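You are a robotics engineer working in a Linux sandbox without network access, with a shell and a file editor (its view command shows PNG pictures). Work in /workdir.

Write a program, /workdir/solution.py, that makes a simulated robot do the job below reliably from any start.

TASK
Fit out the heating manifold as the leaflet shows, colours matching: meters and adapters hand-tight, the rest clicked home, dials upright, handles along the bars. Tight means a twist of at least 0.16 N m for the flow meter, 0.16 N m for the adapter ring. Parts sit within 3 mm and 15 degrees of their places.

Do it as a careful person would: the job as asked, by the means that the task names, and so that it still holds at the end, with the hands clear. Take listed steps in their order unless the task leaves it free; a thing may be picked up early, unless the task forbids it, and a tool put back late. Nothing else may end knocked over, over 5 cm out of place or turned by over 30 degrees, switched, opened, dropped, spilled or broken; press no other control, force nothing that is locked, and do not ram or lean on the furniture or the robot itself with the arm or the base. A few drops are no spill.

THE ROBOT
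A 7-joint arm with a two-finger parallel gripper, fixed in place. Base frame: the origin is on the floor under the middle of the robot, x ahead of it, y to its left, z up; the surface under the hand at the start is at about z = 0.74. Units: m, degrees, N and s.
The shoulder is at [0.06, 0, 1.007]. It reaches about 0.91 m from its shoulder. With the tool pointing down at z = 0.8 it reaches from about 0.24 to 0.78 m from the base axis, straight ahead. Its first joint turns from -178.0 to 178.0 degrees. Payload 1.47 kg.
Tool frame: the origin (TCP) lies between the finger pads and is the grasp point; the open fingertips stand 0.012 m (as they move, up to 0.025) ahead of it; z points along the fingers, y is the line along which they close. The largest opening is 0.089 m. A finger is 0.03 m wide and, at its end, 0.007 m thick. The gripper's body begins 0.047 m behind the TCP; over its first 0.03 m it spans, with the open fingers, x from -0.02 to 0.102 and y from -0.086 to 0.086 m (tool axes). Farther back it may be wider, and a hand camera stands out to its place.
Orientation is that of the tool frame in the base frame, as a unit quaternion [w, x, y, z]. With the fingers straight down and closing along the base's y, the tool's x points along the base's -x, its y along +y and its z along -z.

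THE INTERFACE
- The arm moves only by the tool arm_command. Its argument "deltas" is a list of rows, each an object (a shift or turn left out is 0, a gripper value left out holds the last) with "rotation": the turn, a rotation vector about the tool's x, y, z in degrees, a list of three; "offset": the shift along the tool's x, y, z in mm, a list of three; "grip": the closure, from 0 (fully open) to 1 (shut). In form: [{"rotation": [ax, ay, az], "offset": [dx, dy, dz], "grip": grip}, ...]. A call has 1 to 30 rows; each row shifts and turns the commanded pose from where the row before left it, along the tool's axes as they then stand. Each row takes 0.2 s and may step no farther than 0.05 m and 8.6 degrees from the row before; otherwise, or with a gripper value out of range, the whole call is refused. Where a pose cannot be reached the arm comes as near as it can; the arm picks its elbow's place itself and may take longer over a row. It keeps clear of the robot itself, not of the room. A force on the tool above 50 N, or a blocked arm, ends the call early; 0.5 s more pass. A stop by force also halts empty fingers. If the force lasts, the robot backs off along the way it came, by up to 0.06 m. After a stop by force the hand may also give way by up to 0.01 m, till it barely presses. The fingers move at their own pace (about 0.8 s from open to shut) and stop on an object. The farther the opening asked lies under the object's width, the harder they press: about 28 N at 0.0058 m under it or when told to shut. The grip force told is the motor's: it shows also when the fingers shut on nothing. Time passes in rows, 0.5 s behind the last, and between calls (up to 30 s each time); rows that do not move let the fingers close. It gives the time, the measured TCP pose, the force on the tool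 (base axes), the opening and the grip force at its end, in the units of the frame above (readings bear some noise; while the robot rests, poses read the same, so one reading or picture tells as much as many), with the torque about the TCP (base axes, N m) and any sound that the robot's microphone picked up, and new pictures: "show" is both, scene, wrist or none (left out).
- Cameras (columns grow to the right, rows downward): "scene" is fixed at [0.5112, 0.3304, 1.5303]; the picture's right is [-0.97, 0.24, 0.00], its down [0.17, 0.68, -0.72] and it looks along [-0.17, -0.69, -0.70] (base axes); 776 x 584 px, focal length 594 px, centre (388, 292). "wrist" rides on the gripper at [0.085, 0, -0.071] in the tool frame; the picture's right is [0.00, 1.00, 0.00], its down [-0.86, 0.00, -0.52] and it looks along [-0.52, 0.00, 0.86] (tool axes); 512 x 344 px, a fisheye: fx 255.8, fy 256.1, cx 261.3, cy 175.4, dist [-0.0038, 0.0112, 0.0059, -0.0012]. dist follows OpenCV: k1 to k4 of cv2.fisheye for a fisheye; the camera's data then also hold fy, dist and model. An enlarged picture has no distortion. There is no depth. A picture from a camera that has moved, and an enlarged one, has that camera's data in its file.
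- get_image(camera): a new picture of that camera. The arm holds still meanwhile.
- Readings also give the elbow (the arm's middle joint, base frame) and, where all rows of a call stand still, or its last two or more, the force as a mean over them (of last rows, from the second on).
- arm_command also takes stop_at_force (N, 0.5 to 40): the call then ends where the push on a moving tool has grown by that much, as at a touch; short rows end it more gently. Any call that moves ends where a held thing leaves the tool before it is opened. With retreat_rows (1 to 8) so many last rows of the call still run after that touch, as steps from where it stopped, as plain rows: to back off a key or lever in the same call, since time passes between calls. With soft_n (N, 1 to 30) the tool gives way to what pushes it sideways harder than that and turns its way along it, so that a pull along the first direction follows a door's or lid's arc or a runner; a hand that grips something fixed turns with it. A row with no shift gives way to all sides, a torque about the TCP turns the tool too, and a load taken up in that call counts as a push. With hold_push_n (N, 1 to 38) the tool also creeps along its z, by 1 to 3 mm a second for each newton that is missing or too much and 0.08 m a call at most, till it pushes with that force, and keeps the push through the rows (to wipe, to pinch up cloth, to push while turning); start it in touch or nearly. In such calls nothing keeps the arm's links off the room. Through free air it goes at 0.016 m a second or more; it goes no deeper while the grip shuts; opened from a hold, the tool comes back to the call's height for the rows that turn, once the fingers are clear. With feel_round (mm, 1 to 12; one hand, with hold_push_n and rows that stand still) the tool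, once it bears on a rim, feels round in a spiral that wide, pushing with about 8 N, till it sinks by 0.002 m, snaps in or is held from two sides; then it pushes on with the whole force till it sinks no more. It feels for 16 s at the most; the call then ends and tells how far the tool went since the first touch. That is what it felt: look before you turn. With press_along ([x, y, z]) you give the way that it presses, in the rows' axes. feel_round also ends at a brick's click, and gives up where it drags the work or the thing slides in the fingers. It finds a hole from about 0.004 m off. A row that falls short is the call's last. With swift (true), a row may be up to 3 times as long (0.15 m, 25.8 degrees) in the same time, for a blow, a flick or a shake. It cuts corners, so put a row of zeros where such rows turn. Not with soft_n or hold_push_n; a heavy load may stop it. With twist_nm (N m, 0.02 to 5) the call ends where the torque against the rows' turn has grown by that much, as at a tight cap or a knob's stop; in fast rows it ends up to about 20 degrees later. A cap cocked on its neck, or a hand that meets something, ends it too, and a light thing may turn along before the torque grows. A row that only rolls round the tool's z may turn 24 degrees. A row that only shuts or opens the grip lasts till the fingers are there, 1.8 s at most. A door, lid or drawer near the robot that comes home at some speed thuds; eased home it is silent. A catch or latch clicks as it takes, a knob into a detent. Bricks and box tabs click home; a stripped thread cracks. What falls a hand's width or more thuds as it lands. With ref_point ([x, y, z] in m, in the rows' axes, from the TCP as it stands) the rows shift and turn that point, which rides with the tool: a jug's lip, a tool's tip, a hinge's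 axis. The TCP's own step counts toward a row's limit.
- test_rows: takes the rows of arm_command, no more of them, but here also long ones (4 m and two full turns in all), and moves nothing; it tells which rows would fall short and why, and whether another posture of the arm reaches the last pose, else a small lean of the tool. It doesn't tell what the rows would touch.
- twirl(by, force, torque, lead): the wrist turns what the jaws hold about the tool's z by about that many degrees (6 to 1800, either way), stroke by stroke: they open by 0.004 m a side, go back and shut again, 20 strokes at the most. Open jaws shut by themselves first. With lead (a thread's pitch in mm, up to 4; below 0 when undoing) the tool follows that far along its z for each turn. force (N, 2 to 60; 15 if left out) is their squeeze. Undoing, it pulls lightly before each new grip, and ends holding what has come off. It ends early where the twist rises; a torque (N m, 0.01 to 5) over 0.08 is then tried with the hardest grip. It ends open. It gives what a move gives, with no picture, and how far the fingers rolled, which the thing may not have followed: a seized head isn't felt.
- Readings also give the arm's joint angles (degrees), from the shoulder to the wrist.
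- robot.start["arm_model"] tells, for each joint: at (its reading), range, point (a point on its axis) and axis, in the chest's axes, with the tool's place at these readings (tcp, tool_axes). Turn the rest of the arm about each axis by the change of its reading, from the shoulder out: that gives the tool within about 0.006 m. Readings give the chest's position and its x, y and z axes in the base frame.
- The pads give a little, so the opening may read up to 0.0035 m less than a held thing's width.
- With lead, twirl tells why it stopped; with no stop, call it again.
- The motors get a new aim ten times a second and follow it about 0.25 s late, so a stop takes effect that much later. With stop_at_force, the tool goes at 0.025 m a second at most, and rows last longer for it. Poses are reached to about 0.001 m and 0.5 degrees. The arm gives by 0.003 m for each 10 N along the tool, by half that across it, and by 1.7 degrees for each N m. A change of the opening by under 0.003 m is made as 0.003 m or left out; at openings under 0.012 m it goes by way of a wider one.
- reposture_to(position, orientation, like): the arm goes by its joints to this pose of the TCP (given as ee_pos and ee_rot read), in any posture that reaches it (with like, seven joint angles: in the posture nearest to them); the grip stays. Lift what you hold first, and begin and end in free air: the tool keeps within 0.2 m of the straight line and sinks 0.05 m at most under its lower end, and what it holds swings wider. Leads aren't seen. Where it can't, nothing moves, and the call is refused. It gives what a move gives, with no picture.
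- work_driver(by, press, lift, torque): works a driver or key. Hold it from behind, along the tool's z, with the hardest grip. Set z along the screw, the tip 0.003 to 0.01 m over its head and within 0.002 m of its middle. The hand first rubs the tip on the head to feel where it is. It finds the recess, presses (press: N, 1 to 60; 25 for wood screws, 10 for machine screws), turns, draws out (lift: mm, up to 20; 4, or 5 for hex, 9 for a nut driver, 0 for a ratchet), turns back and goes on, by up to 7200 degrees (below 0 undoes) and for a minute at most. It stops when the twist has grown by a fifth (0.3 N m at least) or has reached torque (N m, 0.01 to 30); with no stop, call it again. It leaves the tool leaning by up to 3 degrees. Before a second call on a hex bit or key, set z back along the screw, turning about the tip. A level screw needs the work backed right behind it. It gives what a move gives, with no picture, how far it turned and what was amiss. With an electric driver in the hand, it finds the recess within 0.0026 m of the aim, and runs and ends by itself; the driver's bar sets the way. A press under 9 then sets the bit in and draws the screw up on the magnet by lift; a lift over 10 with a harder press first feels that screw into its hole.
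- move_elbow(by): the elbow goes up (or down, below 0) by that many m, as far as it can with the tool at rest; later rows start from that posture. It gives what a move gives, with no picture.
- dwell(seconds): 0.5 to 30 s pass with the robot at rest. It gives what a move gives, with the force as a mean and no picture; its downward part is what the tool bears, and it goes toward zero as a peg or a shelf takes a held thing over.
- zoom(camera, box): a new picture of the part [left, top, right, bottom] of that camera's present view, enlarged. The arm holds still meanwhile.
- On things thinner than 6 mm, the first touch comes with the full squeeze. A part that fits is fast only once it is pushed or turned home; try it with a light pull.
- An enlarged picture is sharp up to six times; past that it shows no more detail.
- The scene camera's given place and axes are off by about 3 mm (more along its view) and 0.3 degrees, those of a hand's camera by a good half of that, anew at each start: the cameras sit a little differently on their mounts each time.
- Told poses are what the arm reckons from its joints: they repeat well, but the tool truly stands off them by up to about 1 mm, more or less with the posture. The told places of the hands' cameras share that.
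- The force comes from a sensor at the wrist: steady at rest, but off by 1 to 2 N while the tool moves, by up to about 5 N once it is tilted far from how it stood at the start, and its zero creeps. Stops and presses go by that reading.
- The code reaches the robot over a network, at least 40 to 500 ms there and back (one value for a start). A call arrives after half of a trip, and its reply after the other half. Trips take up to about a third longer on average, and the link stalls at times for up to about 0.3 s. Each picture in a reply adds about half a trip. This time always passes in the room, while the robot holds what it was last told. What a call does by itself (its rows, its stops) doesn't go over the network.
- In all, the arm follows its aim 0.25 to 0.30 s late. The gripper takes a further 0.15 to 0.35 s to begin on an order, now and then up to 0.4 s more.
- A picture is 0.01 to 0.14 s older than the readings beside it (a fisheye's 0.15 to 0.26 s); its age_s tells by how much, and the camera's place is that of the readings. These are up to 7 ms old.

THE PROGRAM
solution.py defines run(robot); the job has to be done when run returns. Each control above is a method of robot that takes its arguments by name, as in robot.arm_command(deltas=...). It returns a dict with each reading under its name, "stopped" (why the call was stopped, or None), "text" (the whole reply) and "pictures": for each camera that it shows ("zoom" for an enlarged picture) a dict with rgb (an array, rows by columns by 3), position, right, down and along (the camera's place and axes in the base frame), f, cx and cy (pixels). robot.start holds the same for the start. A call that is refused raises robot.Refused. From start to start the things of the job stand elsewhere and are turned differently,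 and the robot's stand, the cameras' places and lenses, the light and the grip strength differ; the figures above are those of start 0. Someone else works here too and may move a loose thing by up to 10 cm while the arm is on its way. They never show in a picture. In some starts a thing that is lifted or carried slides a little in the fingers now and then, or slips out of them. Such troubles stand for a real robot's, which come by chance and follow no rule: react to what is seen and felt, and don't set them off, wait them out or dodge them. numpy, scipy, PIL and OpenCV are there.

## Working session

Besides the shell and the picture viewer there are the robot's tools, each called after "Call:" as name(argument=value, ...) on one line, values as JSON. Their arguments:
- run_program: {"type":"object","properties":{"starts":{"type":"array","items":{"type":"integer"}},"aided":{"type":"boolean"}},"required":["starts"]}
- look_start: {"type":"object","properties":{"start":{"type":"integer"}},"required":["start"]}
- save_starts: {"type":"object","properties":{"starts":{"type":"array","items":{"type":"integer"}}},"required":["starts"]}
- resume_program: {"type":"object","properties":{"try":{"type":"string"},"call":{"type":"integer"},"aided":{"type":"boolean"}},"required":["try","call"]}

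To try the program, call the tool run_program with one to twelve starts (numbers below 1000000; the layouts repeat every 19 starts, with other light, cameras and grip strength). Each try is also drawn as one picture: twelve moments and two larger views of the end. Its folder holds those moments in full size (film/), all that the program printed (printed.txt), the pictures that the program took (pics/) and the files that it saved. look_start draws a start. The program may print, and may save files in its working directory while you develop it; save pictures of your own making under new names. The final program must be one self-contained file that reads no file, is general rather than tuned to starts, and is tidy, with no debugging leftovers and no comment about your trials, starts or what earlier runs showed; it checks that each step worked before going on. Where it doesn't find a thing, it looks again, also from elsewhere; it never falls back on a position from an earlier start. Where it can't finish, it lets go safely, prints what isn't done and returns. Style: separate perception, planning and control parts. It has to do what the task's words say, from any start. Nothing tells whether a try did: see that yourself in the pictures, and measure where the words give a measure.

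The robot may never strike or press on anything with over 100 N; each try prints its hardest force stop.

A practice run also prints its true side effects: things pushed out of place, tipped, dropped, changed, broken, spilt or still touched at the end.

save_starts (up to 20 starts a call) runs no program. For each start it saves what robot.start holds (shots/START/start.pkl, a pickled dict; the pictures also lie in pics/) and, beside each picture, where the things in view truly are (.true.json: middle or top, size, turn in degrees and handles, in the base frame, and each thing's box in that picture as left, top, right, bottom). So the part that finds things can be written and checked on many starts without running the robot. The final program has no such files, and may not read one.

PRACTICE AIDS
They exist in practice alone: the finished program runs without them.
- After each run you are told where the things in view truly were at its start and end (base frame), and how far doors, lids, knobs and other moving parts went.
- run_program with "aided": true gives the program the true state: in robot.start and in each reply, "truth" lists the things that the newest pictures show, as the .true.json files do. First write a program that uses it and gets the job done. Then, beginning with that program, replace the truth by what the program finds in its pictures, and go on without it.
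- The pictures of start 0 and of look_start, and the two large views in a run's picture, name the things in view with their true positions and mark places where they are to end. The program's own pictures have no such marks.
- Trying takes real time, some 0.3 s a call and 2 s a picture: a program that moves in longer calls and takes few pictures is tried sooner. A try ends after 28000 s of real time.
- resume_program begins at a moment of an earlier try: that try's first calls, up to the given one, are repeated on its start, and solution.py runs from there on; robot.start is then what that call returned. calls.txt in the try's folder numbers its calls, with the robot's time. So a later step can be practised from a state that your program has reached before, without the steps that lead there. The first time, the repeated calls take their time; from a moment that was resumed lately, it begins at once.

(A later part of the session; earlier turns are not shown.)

View /workdir/view/m.png

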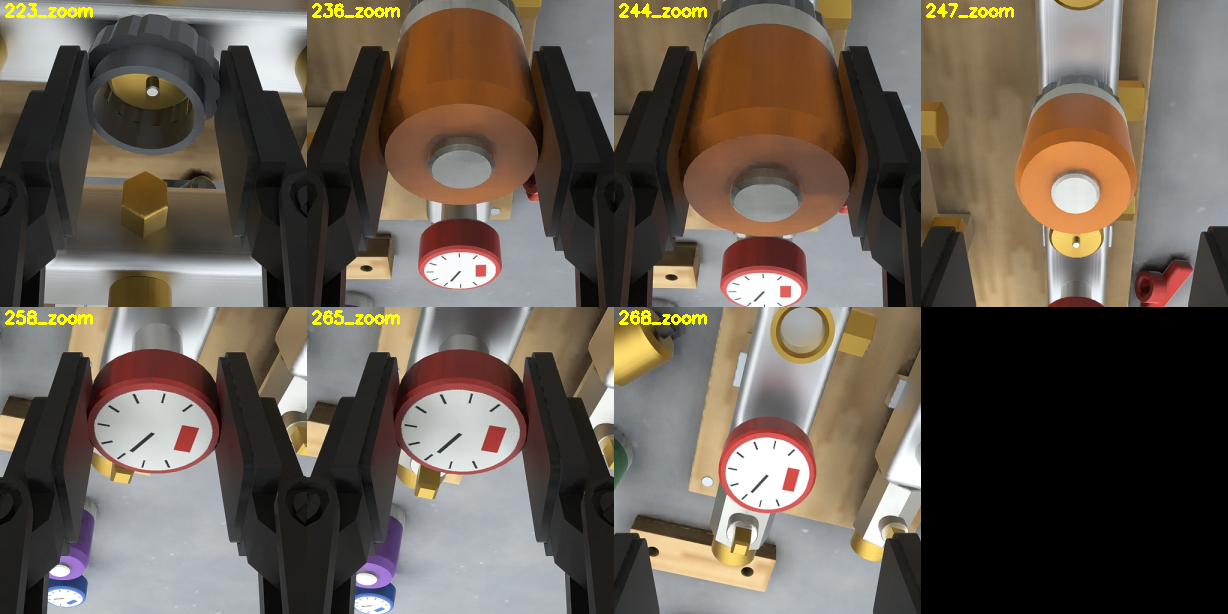

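```bash
cd /workdir; ls; ls dev runs; cat dev/lib0.py; cat dev/am.py
```

```text
dev
pics
runs
shots
solution.py
start0
view
dev:
am.py
e1.py
e2.py
e3.py
e4.py
e5.py
e6.py
e7.py
e8.py
e9.py
fitman.py
geo.py
lib0.py
montage.py

runs:
002_start0
003_start0
004_start0
005_start0
006_start0
007_start0
008_start0
009_start0
010_start0
011_start0
import time, pickle, os
import numpy as np
from scipy.spatial.transform import Rotation as Rot
np.set_printoptions(precision=4, suppress=True, linewidth=200)
def q2R(q): return Rot.from_quat([q[1],q[2],q[3],q[0]]).as_matrix()
def R2q(R):
    q=Rot.from_matrix(R).as_quat(); return [float(q[3]),float(q[0]),float(q[1]),float(q[2])]
def unit(v): v=np.asarray(v,float); return v/np.linalg.norm(v)
def down(yaw,tilt=0.0):
    """tool x heading yaw; tilt>0 swings fingers toward +x"""
    c,s=np.cos(np.radians(yaw)),np.sin(np.radians(yaw))
    R=np.array([[c,s,0],[s,-c,0],[0,0,-1.0]])
    return R@Rot.from_euler('y',tilt,degrees=True).as_matrix()
CAM=np.array([0.085,0,-0.071]); CAMDIR=unit([-0.5165,0,0.8563])
class A:
    def __init__(s,robot):
        s.robot=robot; s.r=robot.start; s.log=[]; s.pics=[]
    def took(s,r):
        if 'ee_pos' in r: s.r=r
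        for k,p in r.get('pictures',{}).items():
            s.pics.append(dict(p,kind=k,ee_pos=s.r['ee_pos'],ee_rot=s.r['ee_rot'],q=s.r['joint angles'],truth=r.get('truth'),width=s.r['width']))
        return r
    @property
    def p(s): return np.array(s.r['ee_pos'])
    @property
    def R(s): return q2R(s.r['ee_rot'])
    def rows(s,p,R,step=0.04,turn=8.0,grip=None):
        p0,R0=s.p,s.R
        rv=Rot.from_matrix(R0.T@R).as_rotvec()
        n=int(max(1,np.ceil(np.linalg.norm(p-p0)/step),np.ceil(np.degrees(np.linalg.norm(rv))/turn)))
        out=[];Rc=R0
        for i in range(n):
            row={'offset':[float(x) for x in Rc.T@(p-p0)/n*1000],'rotation':[float(x) for x in np.degrees(rv)/n]}
            if grip is not None: row['grip']=grip
            out.append(row); Rc=Rc@Rot.from_rotvec(rv/n).as_matrix()
        return out
    def go(s,p,R=None,step=0.04,turn=8.0,grip=None,**kw):
        p=np.array(p,float); R=s.R if R is None else R
        rows=s.rows(p,R,step,turn,grip)
        while rows:
            r=s.took(s.robot.arm_command(deltas=rows[:30],**kw)); rows=rows[30:]
            if r['stopped']: break
        return r
    def cmd(s,rows,**kw): return s.took(s.robot.arm_command(deltas=rows,**kw))
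    def grip(s,w): return s.cmd([{'grip':float(np.clip(1-w/0.089,0,1))}])
    def repo(s,p,R,like=None):
        kw={} if like is None else {'like':[float(x) for x in like]}
        return s.took(s.robot.reposture_to(position=[float(x) for x in p],orientation=R2q(R),**kw))
    def img(s,c='wrist'): return s.took(s.robot.get_image(camera=c))
    def zoom(s,c,box): return s.took(s.robot.zoom(camera=c,box=[int(b) for b in box]))
    def zoom_at(s,c,P,z):
        if c=='scene':
            k=s.robot.start['pictures']['scene'] if 'scene' in s.robot.start.get('pictures',{}) else s.img('scene')['pictures']['scene']
            d=np.array(P)-k['position']; u=k['cx']+k['f']*(d@k['right'])/(d@k['along']); v=k['cy']+k['f']*(d@k['down'])/(d@k['along']); W,H=776,584
        else:
            d=s.R.T@(np.array(P)-s.p)-CAM; x=d[1]; y=d@np.array([-0.8563,0,-0.5165]); zz=d@CAMDIR
            r=np.hypot(x,y)+1e-9; th=np.arctan2(r,zz); u=261.3+255.8*th*x/r; v=175.4+256.1*th*y/r; W,H=512,344
        u=np.clip(u,W/z/2,W-W/z/2); v=np.clip(v,H/z/2,H-H/z/2)
        return s.zoom(c,[u-W/z/2,v-H/z/2,u+W/z/2,v+H/z/2])
    def say(s,tag=''):
        r=s.r; print(tag,'t',r['time'],'p',r['ee_pos'],'F',r['wrist_force'],'M',r['moment'],'w',r['width'],r['finger_force'],'q',r['joint angles'],'stop',r['stopped'])
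    def save(s): pickle.dump(s.pics,open('pics.pkl','wb'))

class Kin:
    def __init__(s,start):
        m=start['arm_model']; C=np.array(start['chest axes']).T; c=np.array(start['chest position'])
        s.at=np.radians(m['at']); s.rng=np.radians(m['range'])
        s.pt=np.array(m['point'])@C.T+c; s.ax=np.array(m['axis'])@C.T; s.ax/=np.linalg.norm(s.ax,axis=1)[:,None]
        s.tcp=C@np.array(m['tcp'])+c; s.R0=C@np.array(m['tool_axes']).T
    def fk(s,q):
        R=np.eye(3); t=np.zeros(3); P=[];Ax=[]
        for i in range(7):
            P.append(R@s.pt[i]+t); Ax.append(R@s.ax[i])
            Ri=Rot.from_rotvec(s.ax[i]*(q[i]-s.at[i])).as_matrix()
            t=t+R@(s.pt[i]-Ri@s.pt[i]); R=R@Ri
        return R@s.tcp+t,R@s.R0,np.array(P),np.array(Ax)
    def ik(s,p,R,q0=None):
        best=None
        az=np.arctan2(p[1],p[0]-0.06)
        seeds=[q0] if q0 is not None else [np.array([az,0,0,1.6,j5,1.2,j7]) for j5 in (0,-1.2,1.2) for j7 in (0,-2,2)]
        for q in seeds:
            q=np.array(q,float)
            for it in range(60):
                pp,RR,P,Ax=s.fk(q)
                e=np.r_[p-pp,0.3*Rot.from_matrix(R@RR.T).as_rotvec()]
                if np.linalg.norm(e)<1e-4: break
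                J=np.vstack([np.cross(Ax,pp-P).T,0.3*Ax.T]); W=np.diag([1,1,0.1,1,1,1,1.])
                dq=W@J.T@np.linalg.solve(J@W@J.T+1e-4*np.eye(6),e); dq*=min(1,0.4/np.abs(dq).max())
                q=np.clip(q+dq,s.rng[:,0]+0.03,s.rng[:,1]-0.03)
            if np.linalg.norm(e)<1e-3:
                c=abs(q[2])+0.3*abs(q[4])+0.1*abs(q[6])
                if best is None or c<best[0]: best=(c,q)
        return None if best is None else np.degrees(best[1])
def jump(a,kin,p,R):
    q=kin.ik(np.array(p,float),R)
    if q is None: print('no ik',p); return None
    t=a.r['time']
    try: r=a.repo(p,R,q)
    except a.robot.Refused as e: print('refused',e); return None
    print('jump dt %.1f'%(a.r['time']-t),'dq',np.round(np.array(a.r['joint angles'])-q,1),'q',np.round(q),'err',np.round((a.p-p)*1000,1),r['stopped'])
    return r
MM=Rot.from_euler('z',-134.92,degrees=True).as_matrix(); MO=np.array([0.39807,-0.44094,0.74])
def Wd(*p): return MO+MM@np.array(p)/1000
def tip(w): return 0.059098+0.061-0.15+np.sqrt(0.0549**2-(w/2-0.009)**2)
def brief(r):
    L=[l for l in r['text'].split('\n') if not l.startswith(('chest','elbow','joint','ee_rot'))]
    print('   ',' | '.join(L))
def tr(r,name,near):
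    T=[t for t in r.get('truth',[]) if t['name']==name]
    if T:
        t=min(T,key=lambda t:np.linalg.norm(np.array(t['centre'])-near)); print('   truth',name,np.round((np.array(t['centre'])-MO)@MM*1000,1),t['yaw'],t['tilt'],t['centre'])
AM= {'at': [-77.49, 7.49, -1.42, 86.94, 0.19, 85.56, 101.04], 'range': [[-175.0, 175.0], [-116.0, 118.0], [-175.0, 175.0], [-3.0, 181.0], [-175.0, 175.0], [-95.0, 178.0], [-175.0, 175.0]], 'point': [[0.06, 0.0, 0.0], [0.06, 0.0, 0.0], [0.0683, -0.0373, 0.2905], [0.0783, -0.0884, 0.2837], [0.1454, -0.4293, 0.3345], [0.1454, -0.4293, 0.3345], [0.16, -0.5039, 0.2375]], 'axis': [[0.0, 0.0, 1.0], [0.9762, 0.2167, 0.0], [0.0282, -0.1273, 0.9915], [0.9813, 0.1926, -0.0032], [0.1918, -0.9784, -0.0773], [0.9813, 0.1924, 0.0001], [0.0001, -0.0001, -1.0]], 'slides': [False, False, False, False, False, False, False], 'tcp': [0.16, -0.5039, 0.0877], 'tool_axes': [[-1.0, -0.0008, -0.0001], [-0.0008, 1.0, -0.0001], [0.0001, -0.0001, -1.0]]}
```

```bash
cd /workdir; cat dev/geo.py; cat dev/fitman.py; cat dev/montage.py; cat dev/e9.py
```

```text
import json, cv2, numpy as np, pickle
np.set_printoptions(precision=4, suppress=True, linewidth=200)
def load(path):
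    c=json.load(open(path+'.json')); c={k:(np.array(v) if isinstance(v,list) else v) for k,v in c.items()}
    c['rgb']=cv2.imread(path+'.png')[:,:,::-1].copy(); return c
def ray(c,u,v):
    d=c['along']+c['right']*(u-c['cx'])/c['f']+c['down']*(v-c['cy'])/c['f']; return d/np.linalg.norm(d)
def proj(c,P):
    d=np.asarray(P)-c['position']; z=d@c['along']; return np.stack([c['cx']+c['f']*(d@c['right'])/z,c['cy']+c['f']*(d@c['down'])/z],-1)
def tri(obs):
    A=np.zeros((3,3));b=np.zeros(3)
    for c,u,v in obs:
        d=ray(c,u,v);M=np.eye(3)-np.outer(d,d);A+=M;b+=M@c['position']
    return np.linalg.solve(A,b)
def onz(c,u,v,z):
    d=ray(c,u,v); return c['position']+d*(z-c['position'][2])/d[2]
from scipy.spatial.transform import Rotation as Rot
def load0(path):
    c=load(path)
    if c['rgb'].shape[1]==512:
        Rc=np.array([c['right'],c['down'],c['along']]); c['position']=c['position']+np.array([0.4,0.06,7.0])@Rc/1000
        Rc=Rot.from_rotvec(np.radians([-0.03,0.06,0.03])).as_matrix()@Rc; c['right'],c['down'],c['along']=Rc
    c['cx']-=0.5;c['cy']-=0.5
    return c
def ortho(c,O,U,V,ur,vr,res=0.1,grid=5):
    """resample on plane O+u*U+v*V (mm) with a grid"""
    u=np.arange(ur[0],ur[1],res);v=np.arange(vr[1],vr[0],-res)
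    P=np.array(O)+(u[None,:,None]*np.array(U)+v[:,None,None]*np.array(V))/1000
    uv=proj(c,P).astype(np.float32); im=cv2.remap(c['rgb'][:,:,::-1].copy(),uv[...,0],uv[...,1],cv2.INTER_CUBIC)
    ov=im.copy()
    for x in range(int(np.ceil(ur[0]/grid))*grid,int(ur[1]),grid):
        k=int(round((x-ur[0])/res)); cv2.line(ov,(k,0),(k,9999),(255,255,0),1)
        if x%(2*grid)==0: cv2.putText(im,str(x),(k+2,12),0,0.45,(0,0,0),1);cv2.putText(ov,str(x),(k+2,12),0,0.45,(0,0,0),1)
    for y in range(int(np.ceil(vr[0]/grid))*grid,int(vr[1]),grid):
        k=int(round((vr[1]-y)/res)); cv2.line(ov,(0,k),(9999,k),(255,255,0),1)
        if y%(2*grid)==0: cv2.putText(im,str(y),(2,k-2),0,0.45,(0,0,0),1);cv2.putText(ov,str(y),(2,k-2),0,0.45,(0,0,0),1)
    return cv2.addWeighted(im,0.7,ov,0.3,0)
import sys; sys.path.insert(0,'dev')
from geo import *
from scipy.spatial.transform import Rotation as Rot
from scipy.optimize import least_squares
from scipy.ndimage import map_coordinates
d='runs/003_start0/pics/'
V=[load('runs/005_start0/pics/%03d_zoom'%n) for n in [3,4,5,7,8,13,14,15,16,17,22,23,24,25,26,31,32,33,34,35]]+[load(d+n+'_zoom') for n in ('006','009','012','016','019','023','026','030')]
names=['x','y','yaw','cx','cy','cz','rx','ry','rz','pitch','yF','zF','zR','roF','riF','rR','xw','zwF','zwR','rwo','rwi','xv','zv','rvo','rvi','fs']
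p0=np.array([398.1,-440.9,-134.9,0.2,0,6,0,0,0,62,45.0,95,63.3,12,9.8,12.6,-112,101.4,69.4,8.5,5.3,124,95,12,9.8,0])
def circles(p):
    g=dict(zip(names,p)); C=[]
    for k in (-1,0,1):
        C+=[(k*g['pitch'],g['yF'],g['zF'],g['roF']),(k*g['pitch'],g['yF'],g['zF'],g['riF']),(k*g['pitch'],-g['yF'],g['zR'],g['rR'])]
    C+=[(g['xv'],g['yF'],g['zv'],g['rvo']),(g['xv'],g['yF'],g['zv'],g['rvi'])]
    for y,z in((g['yF'],g['zwF']),(-g['yF'],g['zwR'])): C+=[(g['xw'],y,z,g['rwo']),(g['xw'],y,z,g['rwi'])]
    return np.array(C)
th=np.linspace(0,2*np.pi,48,endpoint=False)
def pts(p,dth=0):
    C=circles(p); P=np.stack([C[:,:1]+C[:,3:]*np.cos(th+dth),C[:,1:2]+C[:,3:]*np.sin(th+dth),C[:,2:3]+0*th],-1).reshape(-1,3)
    return (Rot.from_euler('z',p[2],degrees=True).apply(P)+[p[0],p[1],740])/1000
def pr(c,p,P):
    Rc=np.array([c['right'],c['down'],c['along']]); X=(P-c['position'])@Rc.T
    X=Rot.from_rotvec(np.radians(p[6:9])).apply(X-p[3:6]/1000)
    f=c['f']*(1+p[-1]/100);return np.c_[c['cx']-0.5+f*X[:,0]/X[:,2],c['cy']-0.5+f*X[:,1]/X[:,2]]
p=p0.copy()
for W0 in (0.8,0.7,0.6,0.6,0.5,0.5,0.5):
    obs=[]
    for c in V:
        W=max(1.25,round(W0*c['f']/250*4)/4);uv=pr(c,p,pts(p)); t=pr(c,p,pts(p,0.01))-uv; n=np.c_[t[:,1],-t[:,0]]; n/=np.linalg.norm(n,axis=1)[:,None]
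        s=np.arange(-W-0.5,W+0.6,0.25); S=uv[:,None]+s[None,:,None]*n[:,None]
        im=cv2.GaussianBlur(c['rgb'].astype(np.float32),(0,0),0.5)
        I=np.stack([map_coordinates(im[...,k],[S[...,1],S[...,0]],order=3,mode='nearest') for k in range(3)],-1)
        G=np.linalg.norm(I[:,4:]-I[:,:-4],axis=-1); k=G.argmax(1); ok=(k>0)&(k<G.shape[1]-1)&(G.max(1)>18)&(uv>3).all(1)&(uv<508).all(1)&(np.abs(np.sin(0))<1)
        obs.append((ok,(uv+s[2:-2][k][:,None]*n),n))
    def res(q):
        P=pts(q); return np.concatenate([((pr(c,q,P)-m)*n).sum(1)[ok] /max(1,c['f']/700) for c,(ok,m,n) in zip(V,obs)]+[q[3:6]/20,q[6:9]/0.3])
    r=least_squares(res,p,loss='cauchy',f_scale=0.4); p=r.x
    print(np.median(np.abs(r.fun)),len(r.fun))
print({k:round(float(v),2) for k,v in zip(names,p)})
for c,(ok,m,n) in zip(V,obs): e=((pr(c,p,pts(p))-m)*n).sum(1)[ok]; print(len(e),np.median(abs(e)).round(2),end='; ')
from montage import montage
out=[]
for c in [V[i] for i in (0,5,7,13,15,17)]:
    im=cv2.resize(c['rgb'][:,:,::-1],None,fx=1.3,fy=1.3)
    for u in (pr(c,p,pts(p))+0.5)*1.3-0.5: 
        if 0<u[0]<660 and 0<u[1]<660: im[int(round(u[1])),int(round(u[0]))]=(255,0,255)
    out.append(im)
montage(out,'view/m.png',3)
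import sys, cv2, numpy as np
def montage(files,out,cols,scale=1.0,labels=None):
    ims=[cv2.imread(f) if isinstance(f,str) else f for f in files]
    ims=[cv2.resize(i,None,fx=scale,fy=scale,interpolation=cv2.INTER_AREA if scale<1 else cv2.INTER_CUBIC) for i in ims]
    h=max(i.shape[0] for i in ims); w=max(i.shape[1] for i in ims)
    rows=(len(ims)+cols-1)//cols
    M=np.zeros((rows*h,cols*w,3),np.uint8)
    for k,i in enumerate(ims):
        r,c=divmod(k,cols); M[r*h:r*h+i.shape[0],c*w:c*w+i.shape[1]]=i
        if labels: cv2.putText(M,str(labels[k]),(c*w+4,r*h+16),0,0.55,(0,255,255),2)
    cv2.imwrite(out,M)
if __name__=='__main__':
    montage(sys.argv[4:],sys.argv[1],int(sys.argv[2]),float(sys.argv[3]),labels=[f.split('/')[-1][:-4] if 'shots' not in f else f.split('/')[1] for f in sys.argv[4:]])
def frame(z,y):
    z=unit(z); y=unit(y); return np.array([np.cross(y,z),y,z]).T
def run(robot):
    a=A(robot); t0=time.time(); Z=np.array([0,0,1.0])
    kin=Kin(dict(robot.start,arm_model=AM))
    def look(P,name,k=3): r=a.zoom_at('wrist',P,k); tr(r,name,P)
    def fly(P,R):
        if a.p[2]<0.97: a.go([*a.p[:2],0.98])
        if jump(a,kin,[P[0],P[1],0.98],R) is None: raise SystemExit
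        a.go(P,R)
    def b(r,Q=0): print('  ',r['time'],np.round((a.p-Q)@MM*1000,1),r['wrist_force'],r['moment'],r['width'],r.get('heard'),r.get('the tool went since the first touch'),(r['stopped'] or '')[:50])
    def roll(deg,step=24,dz=0):
        n=int(np.ceil(abs(deg)/step)); return [{'rotation':[0,0,deg/n],'offset':[0,0,dz/n]}]*n
    def press(Q,name):
        b(a.cmd([{}]*5,hold_push_n=8,feel_round=3),Q); look(a.p,name)
        for f in (8,14,20,26,32,38):
            r=a.cmd([{}]*5,hold_push_n=f,soft_n=3); b(r,Q)
            if r.get('heard'): break
        b(a.cmd([{}]*6,hold_push_n=1,soft_n=3),Q); look(a.p,name)
    op=1-0.05/0.089
    a.cmd([{'grip':op}]+[{'offset':[0,0,-40]}]*4); P=a.p-0.16*Z; jump(a,kin,a.p,down(-135)); a.go(P); a.cmd(roll(70))
    for i in range(14):
        a.cmd([{'grip':op}]+roll(-110)+[{},{'grip':1.0}])
        r=a.cmd(roll(110,24,0.46),twist_nm=0.1); b(r); print(r['joint angles'][6])
        if r['stopped']: break
    for i in range(8):
        r=a.cmd(roll(3)+[{},{}]); b(r)
    look(a.p,'adapter ring')
    a.grip(0.065); a.go(a.p+0.07*Z)
    R=down(0); P=np.array([0.463,-0.036,0.76+tip(0.042)]); fly(P,R); b(a.grip(0))
    R=down(-135); Q=Wd(0,-45,71)+[0,0,P[2]-0.74]; fly(Q+0.004*Z,R); press(Q,'orange actuator')
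    a.grip(0.06); a.go(a.p+0.07*Z); look(Wd(0,-45,90),'orange actuator')
    R=down(-120); P=Wd(-112,-45,54+18)+Z*tip(0.038); fly(P,R); b(a.grip(0)); b(a.go(P+0.02*Z,step=0.002,stop_at_force=6))
    Q=Wd(-112,45,101.3+18)+Z*tip(0.038); fly(Q+0.004*Z,R); press(Q,'red thermometer')
    a.grip(0.06); a.go(a.p+0.07*Z); look(Wd(-112,45,110),'red thermometer')
    a.save(); print('real',time.time()-t0)
```

View /workdir/start0/pics/000_scene.png

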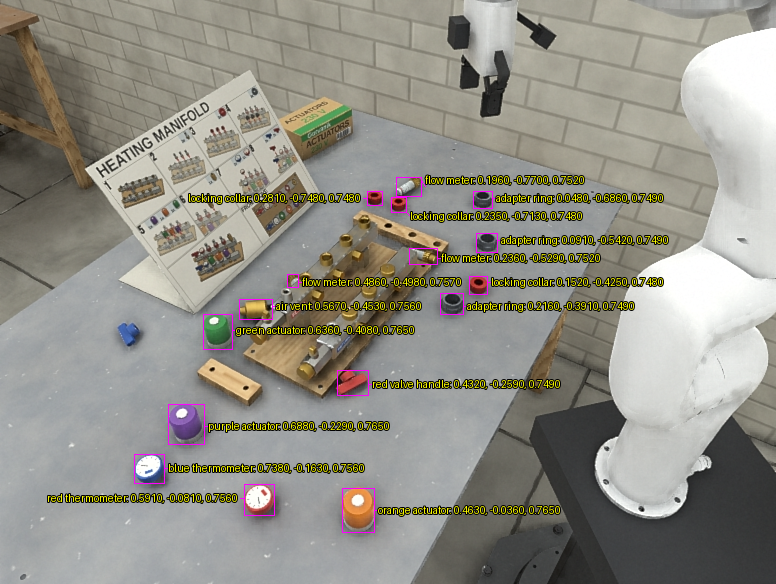

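View /workdir/start0/pics/000_wrist.png

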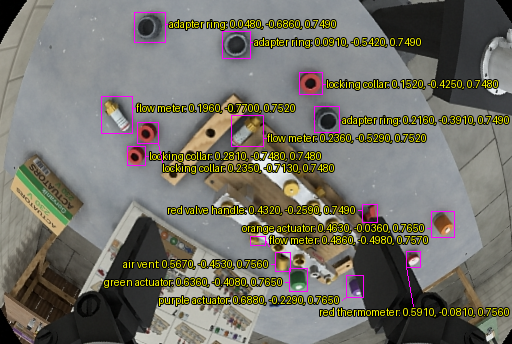

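```bash
cd /workdir; ls shots/0 shots/0/* pics | head -40; cat shots/1/pics/*scene.true.json | head -c 1500; echo; python3 dev/montage.py view/m.png 3 0.85 $(for i in 1 2 3 4 5 6; do ls shots/$i/pics/*scene.png; done)
```

```text
shots/0/start.pkl

pics:

shots/0:
pics
start.pkl

shots/0/pics:
000_scene.json
000_scene.png
000_scene.true.json
000_wrist.json
000_wrist.png
000_wrist.true.json
{"time_s": 0.0, "things": [{"name": "flow meter", "centre": [0.444, -0.11, 0.752], "size": [0.026, 0.026, 0.065], "yaw": 94.0, "tilt": 96, "foot_top_z": [0.734, 0.77], "box": [399, 236, 426, 259]}, {"name": "locking collar", "centre": [0.743, -0.343, 0.748], "size": [0.032, 0.032, 0.016], "yaw": 62.0, "tilt": 0, "foot_top_z": [0.74, 0.756], "box": [317, 135, 332, 150]}, {"name": "adapter ring", "centre": [0.592, -0.508, 0.749], "size": [0.041, 0.041, 0.019], "yaw": -122.0, "tilt": 0, "foot_top_z": [0.74, 0.759]}, {"name": "green actuator", "centre": [0.456, 0.036, 0.765], "size": [0.042, 0.042, 0.05], "yaw": -58.0, "tilt": 0, "foot_top_z": [0.74, 0.79], "box": [374, 284, 395, 313]}, {"name": "flow meter", "centre": [0.479, -0.502, 0.752], "size": [0.026, 0.026, 0.065], "yaw": -177.0, "tilt": 96, "foot_top_z": [0.733, 0.77]}, {"name": "locking collar", "centre": [0.79, -0.409, 0.748], "size": [0.032, 0.032, 0.016], "yaw": -137.0, "tilt": 0, "foot_top_z": [0.74, 0.756], "box": [310, 114, 324, 128]}, {"name": "adapter ring", "centre": [0.735, -0.124, 0.749], "size": [0.041, 0.041, 0.019], "yaw": -157.0, "tilt": 0, "foot_top_z": [0.74, 0.759], "box": [282, 200, 301, 219]}, {"name": "orange actuator", "centre": [0.523, 0.274, 0.765], "size": [0.042, 0.042, 0.05], "yaw": 25.0, "tilt": 0, "foot_top_z": [0.74, 0.79], "box": [294, 380, 320, 410]}, {"name": "flow meter", "centre": [0.485, -0.224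, 0.752], "size": [0.026, 0.026, 0.065], "yaw": -156.0, "tilt": 96, "foot_top_z": [0.731, 0.
```

View /workdir/view/m.png

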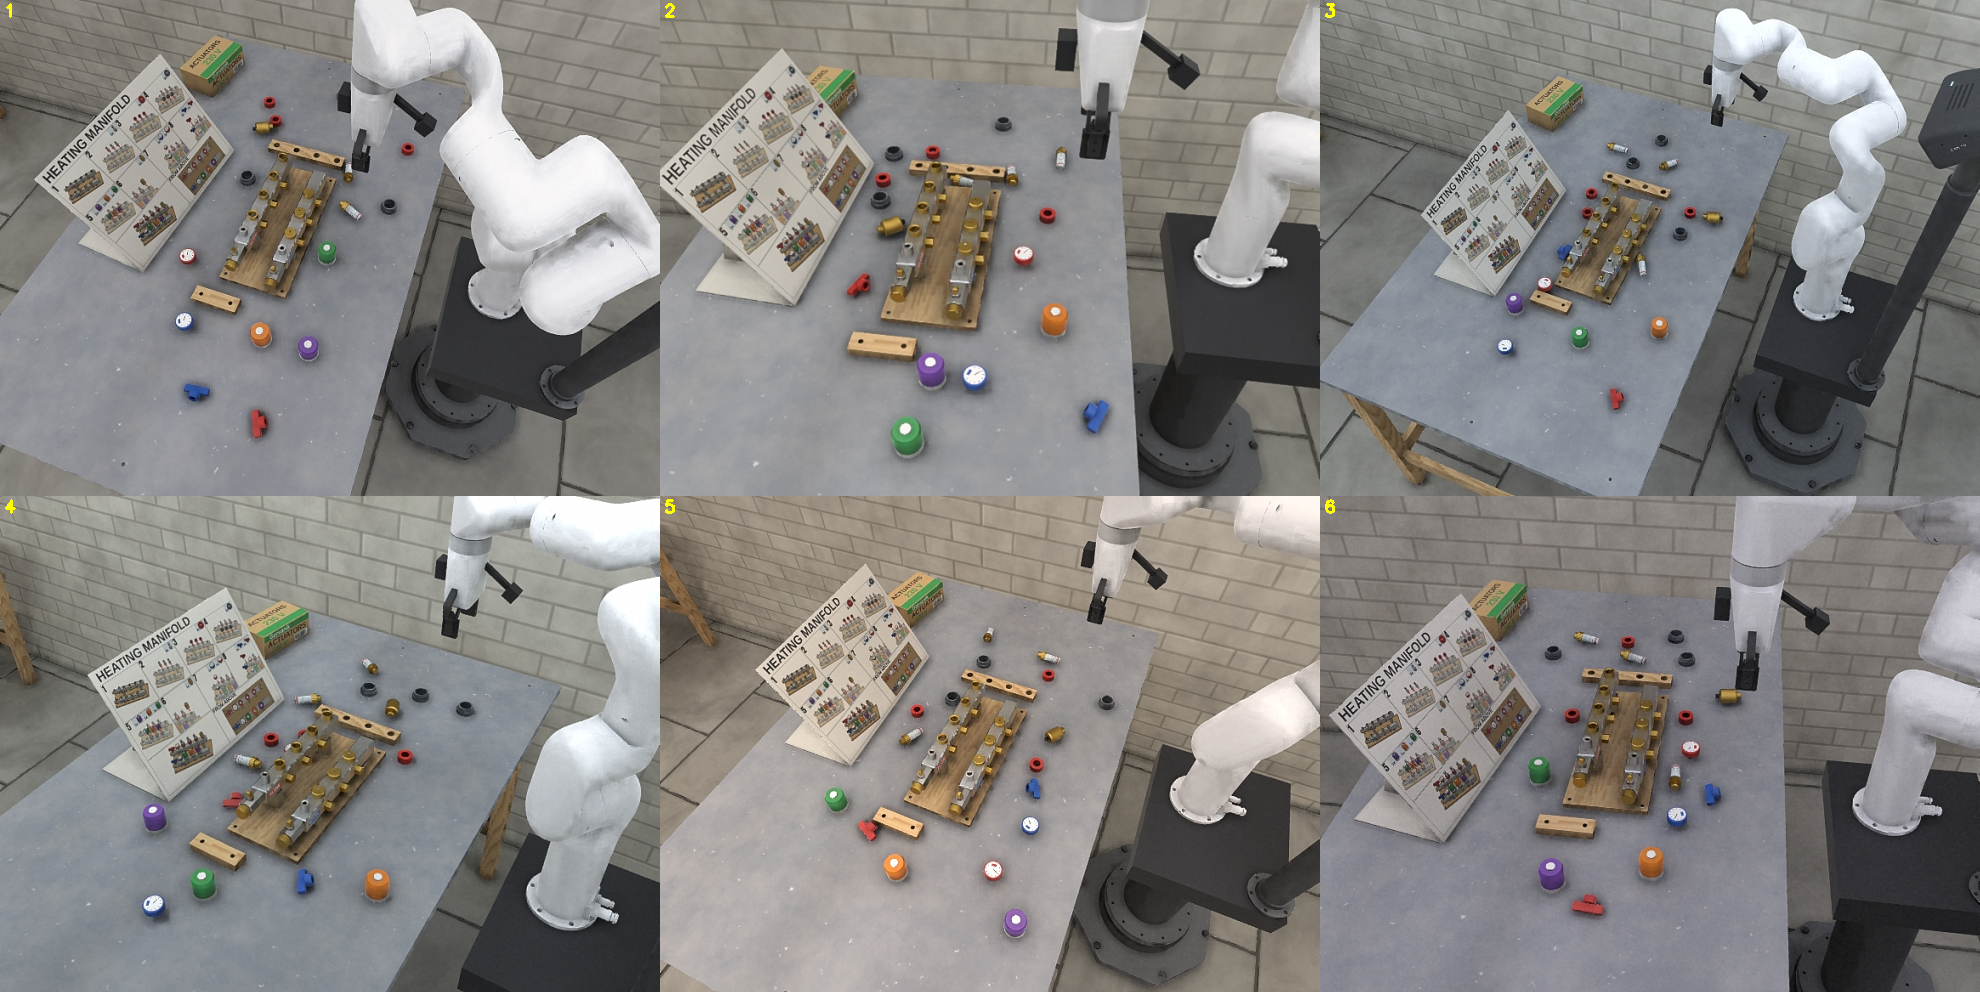

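```bash
cd /workdir; python3 dev/montage.py view/m.png 4 0.64 $(for i in 7 8 9 10 11 12 13 14 15 16 17 18; do ls shots/$i/pics/*scene.png; done); ls runs/002_start0/pics runs/003_start0/pics runs/005_start0/pics | grep png | tr '\n' ' '
```

```text
000_scene.png 000_wrist.png 001_zoom.png 002_zoom.png 003_zoom.png 004_zoom.png 005_zoom.png 006_zoom.png 000_scene.png 000_wrist.png 005_wrist.png 006_zoom.png 008_wrist.png 009_zoom.png 011_wrist.png 012_zoom.png 015_wrist.png 016_zoom.png 018_wrist.png 019_zoom.png 022_wrist.png 023_zoom.png 025_wrist.png 026_zoom.png 029_wrist.png 030_zoom.png 032_zoom.png 035_zoom.png 039_zoom.png 040_wrist.png 000_scene.png 000_wrist.png 003_zoom.png 004_zoom.png 005_zoom.png 007_zoom.png 008_zoom.png 013_zoom.png 014_zoom.png 015_zoom.png 016_zoom.png 017_zoom.png 022_zoom.png 023_zoom.png 024_zoom.png 025_zoom.png 026_zoom.png 031_zoom.png 032_zoom.png 033_zoom.png 034_zoom.png 035_zoom.png 040_zoom.png 045_zoom.png 050_zoom.png 
```

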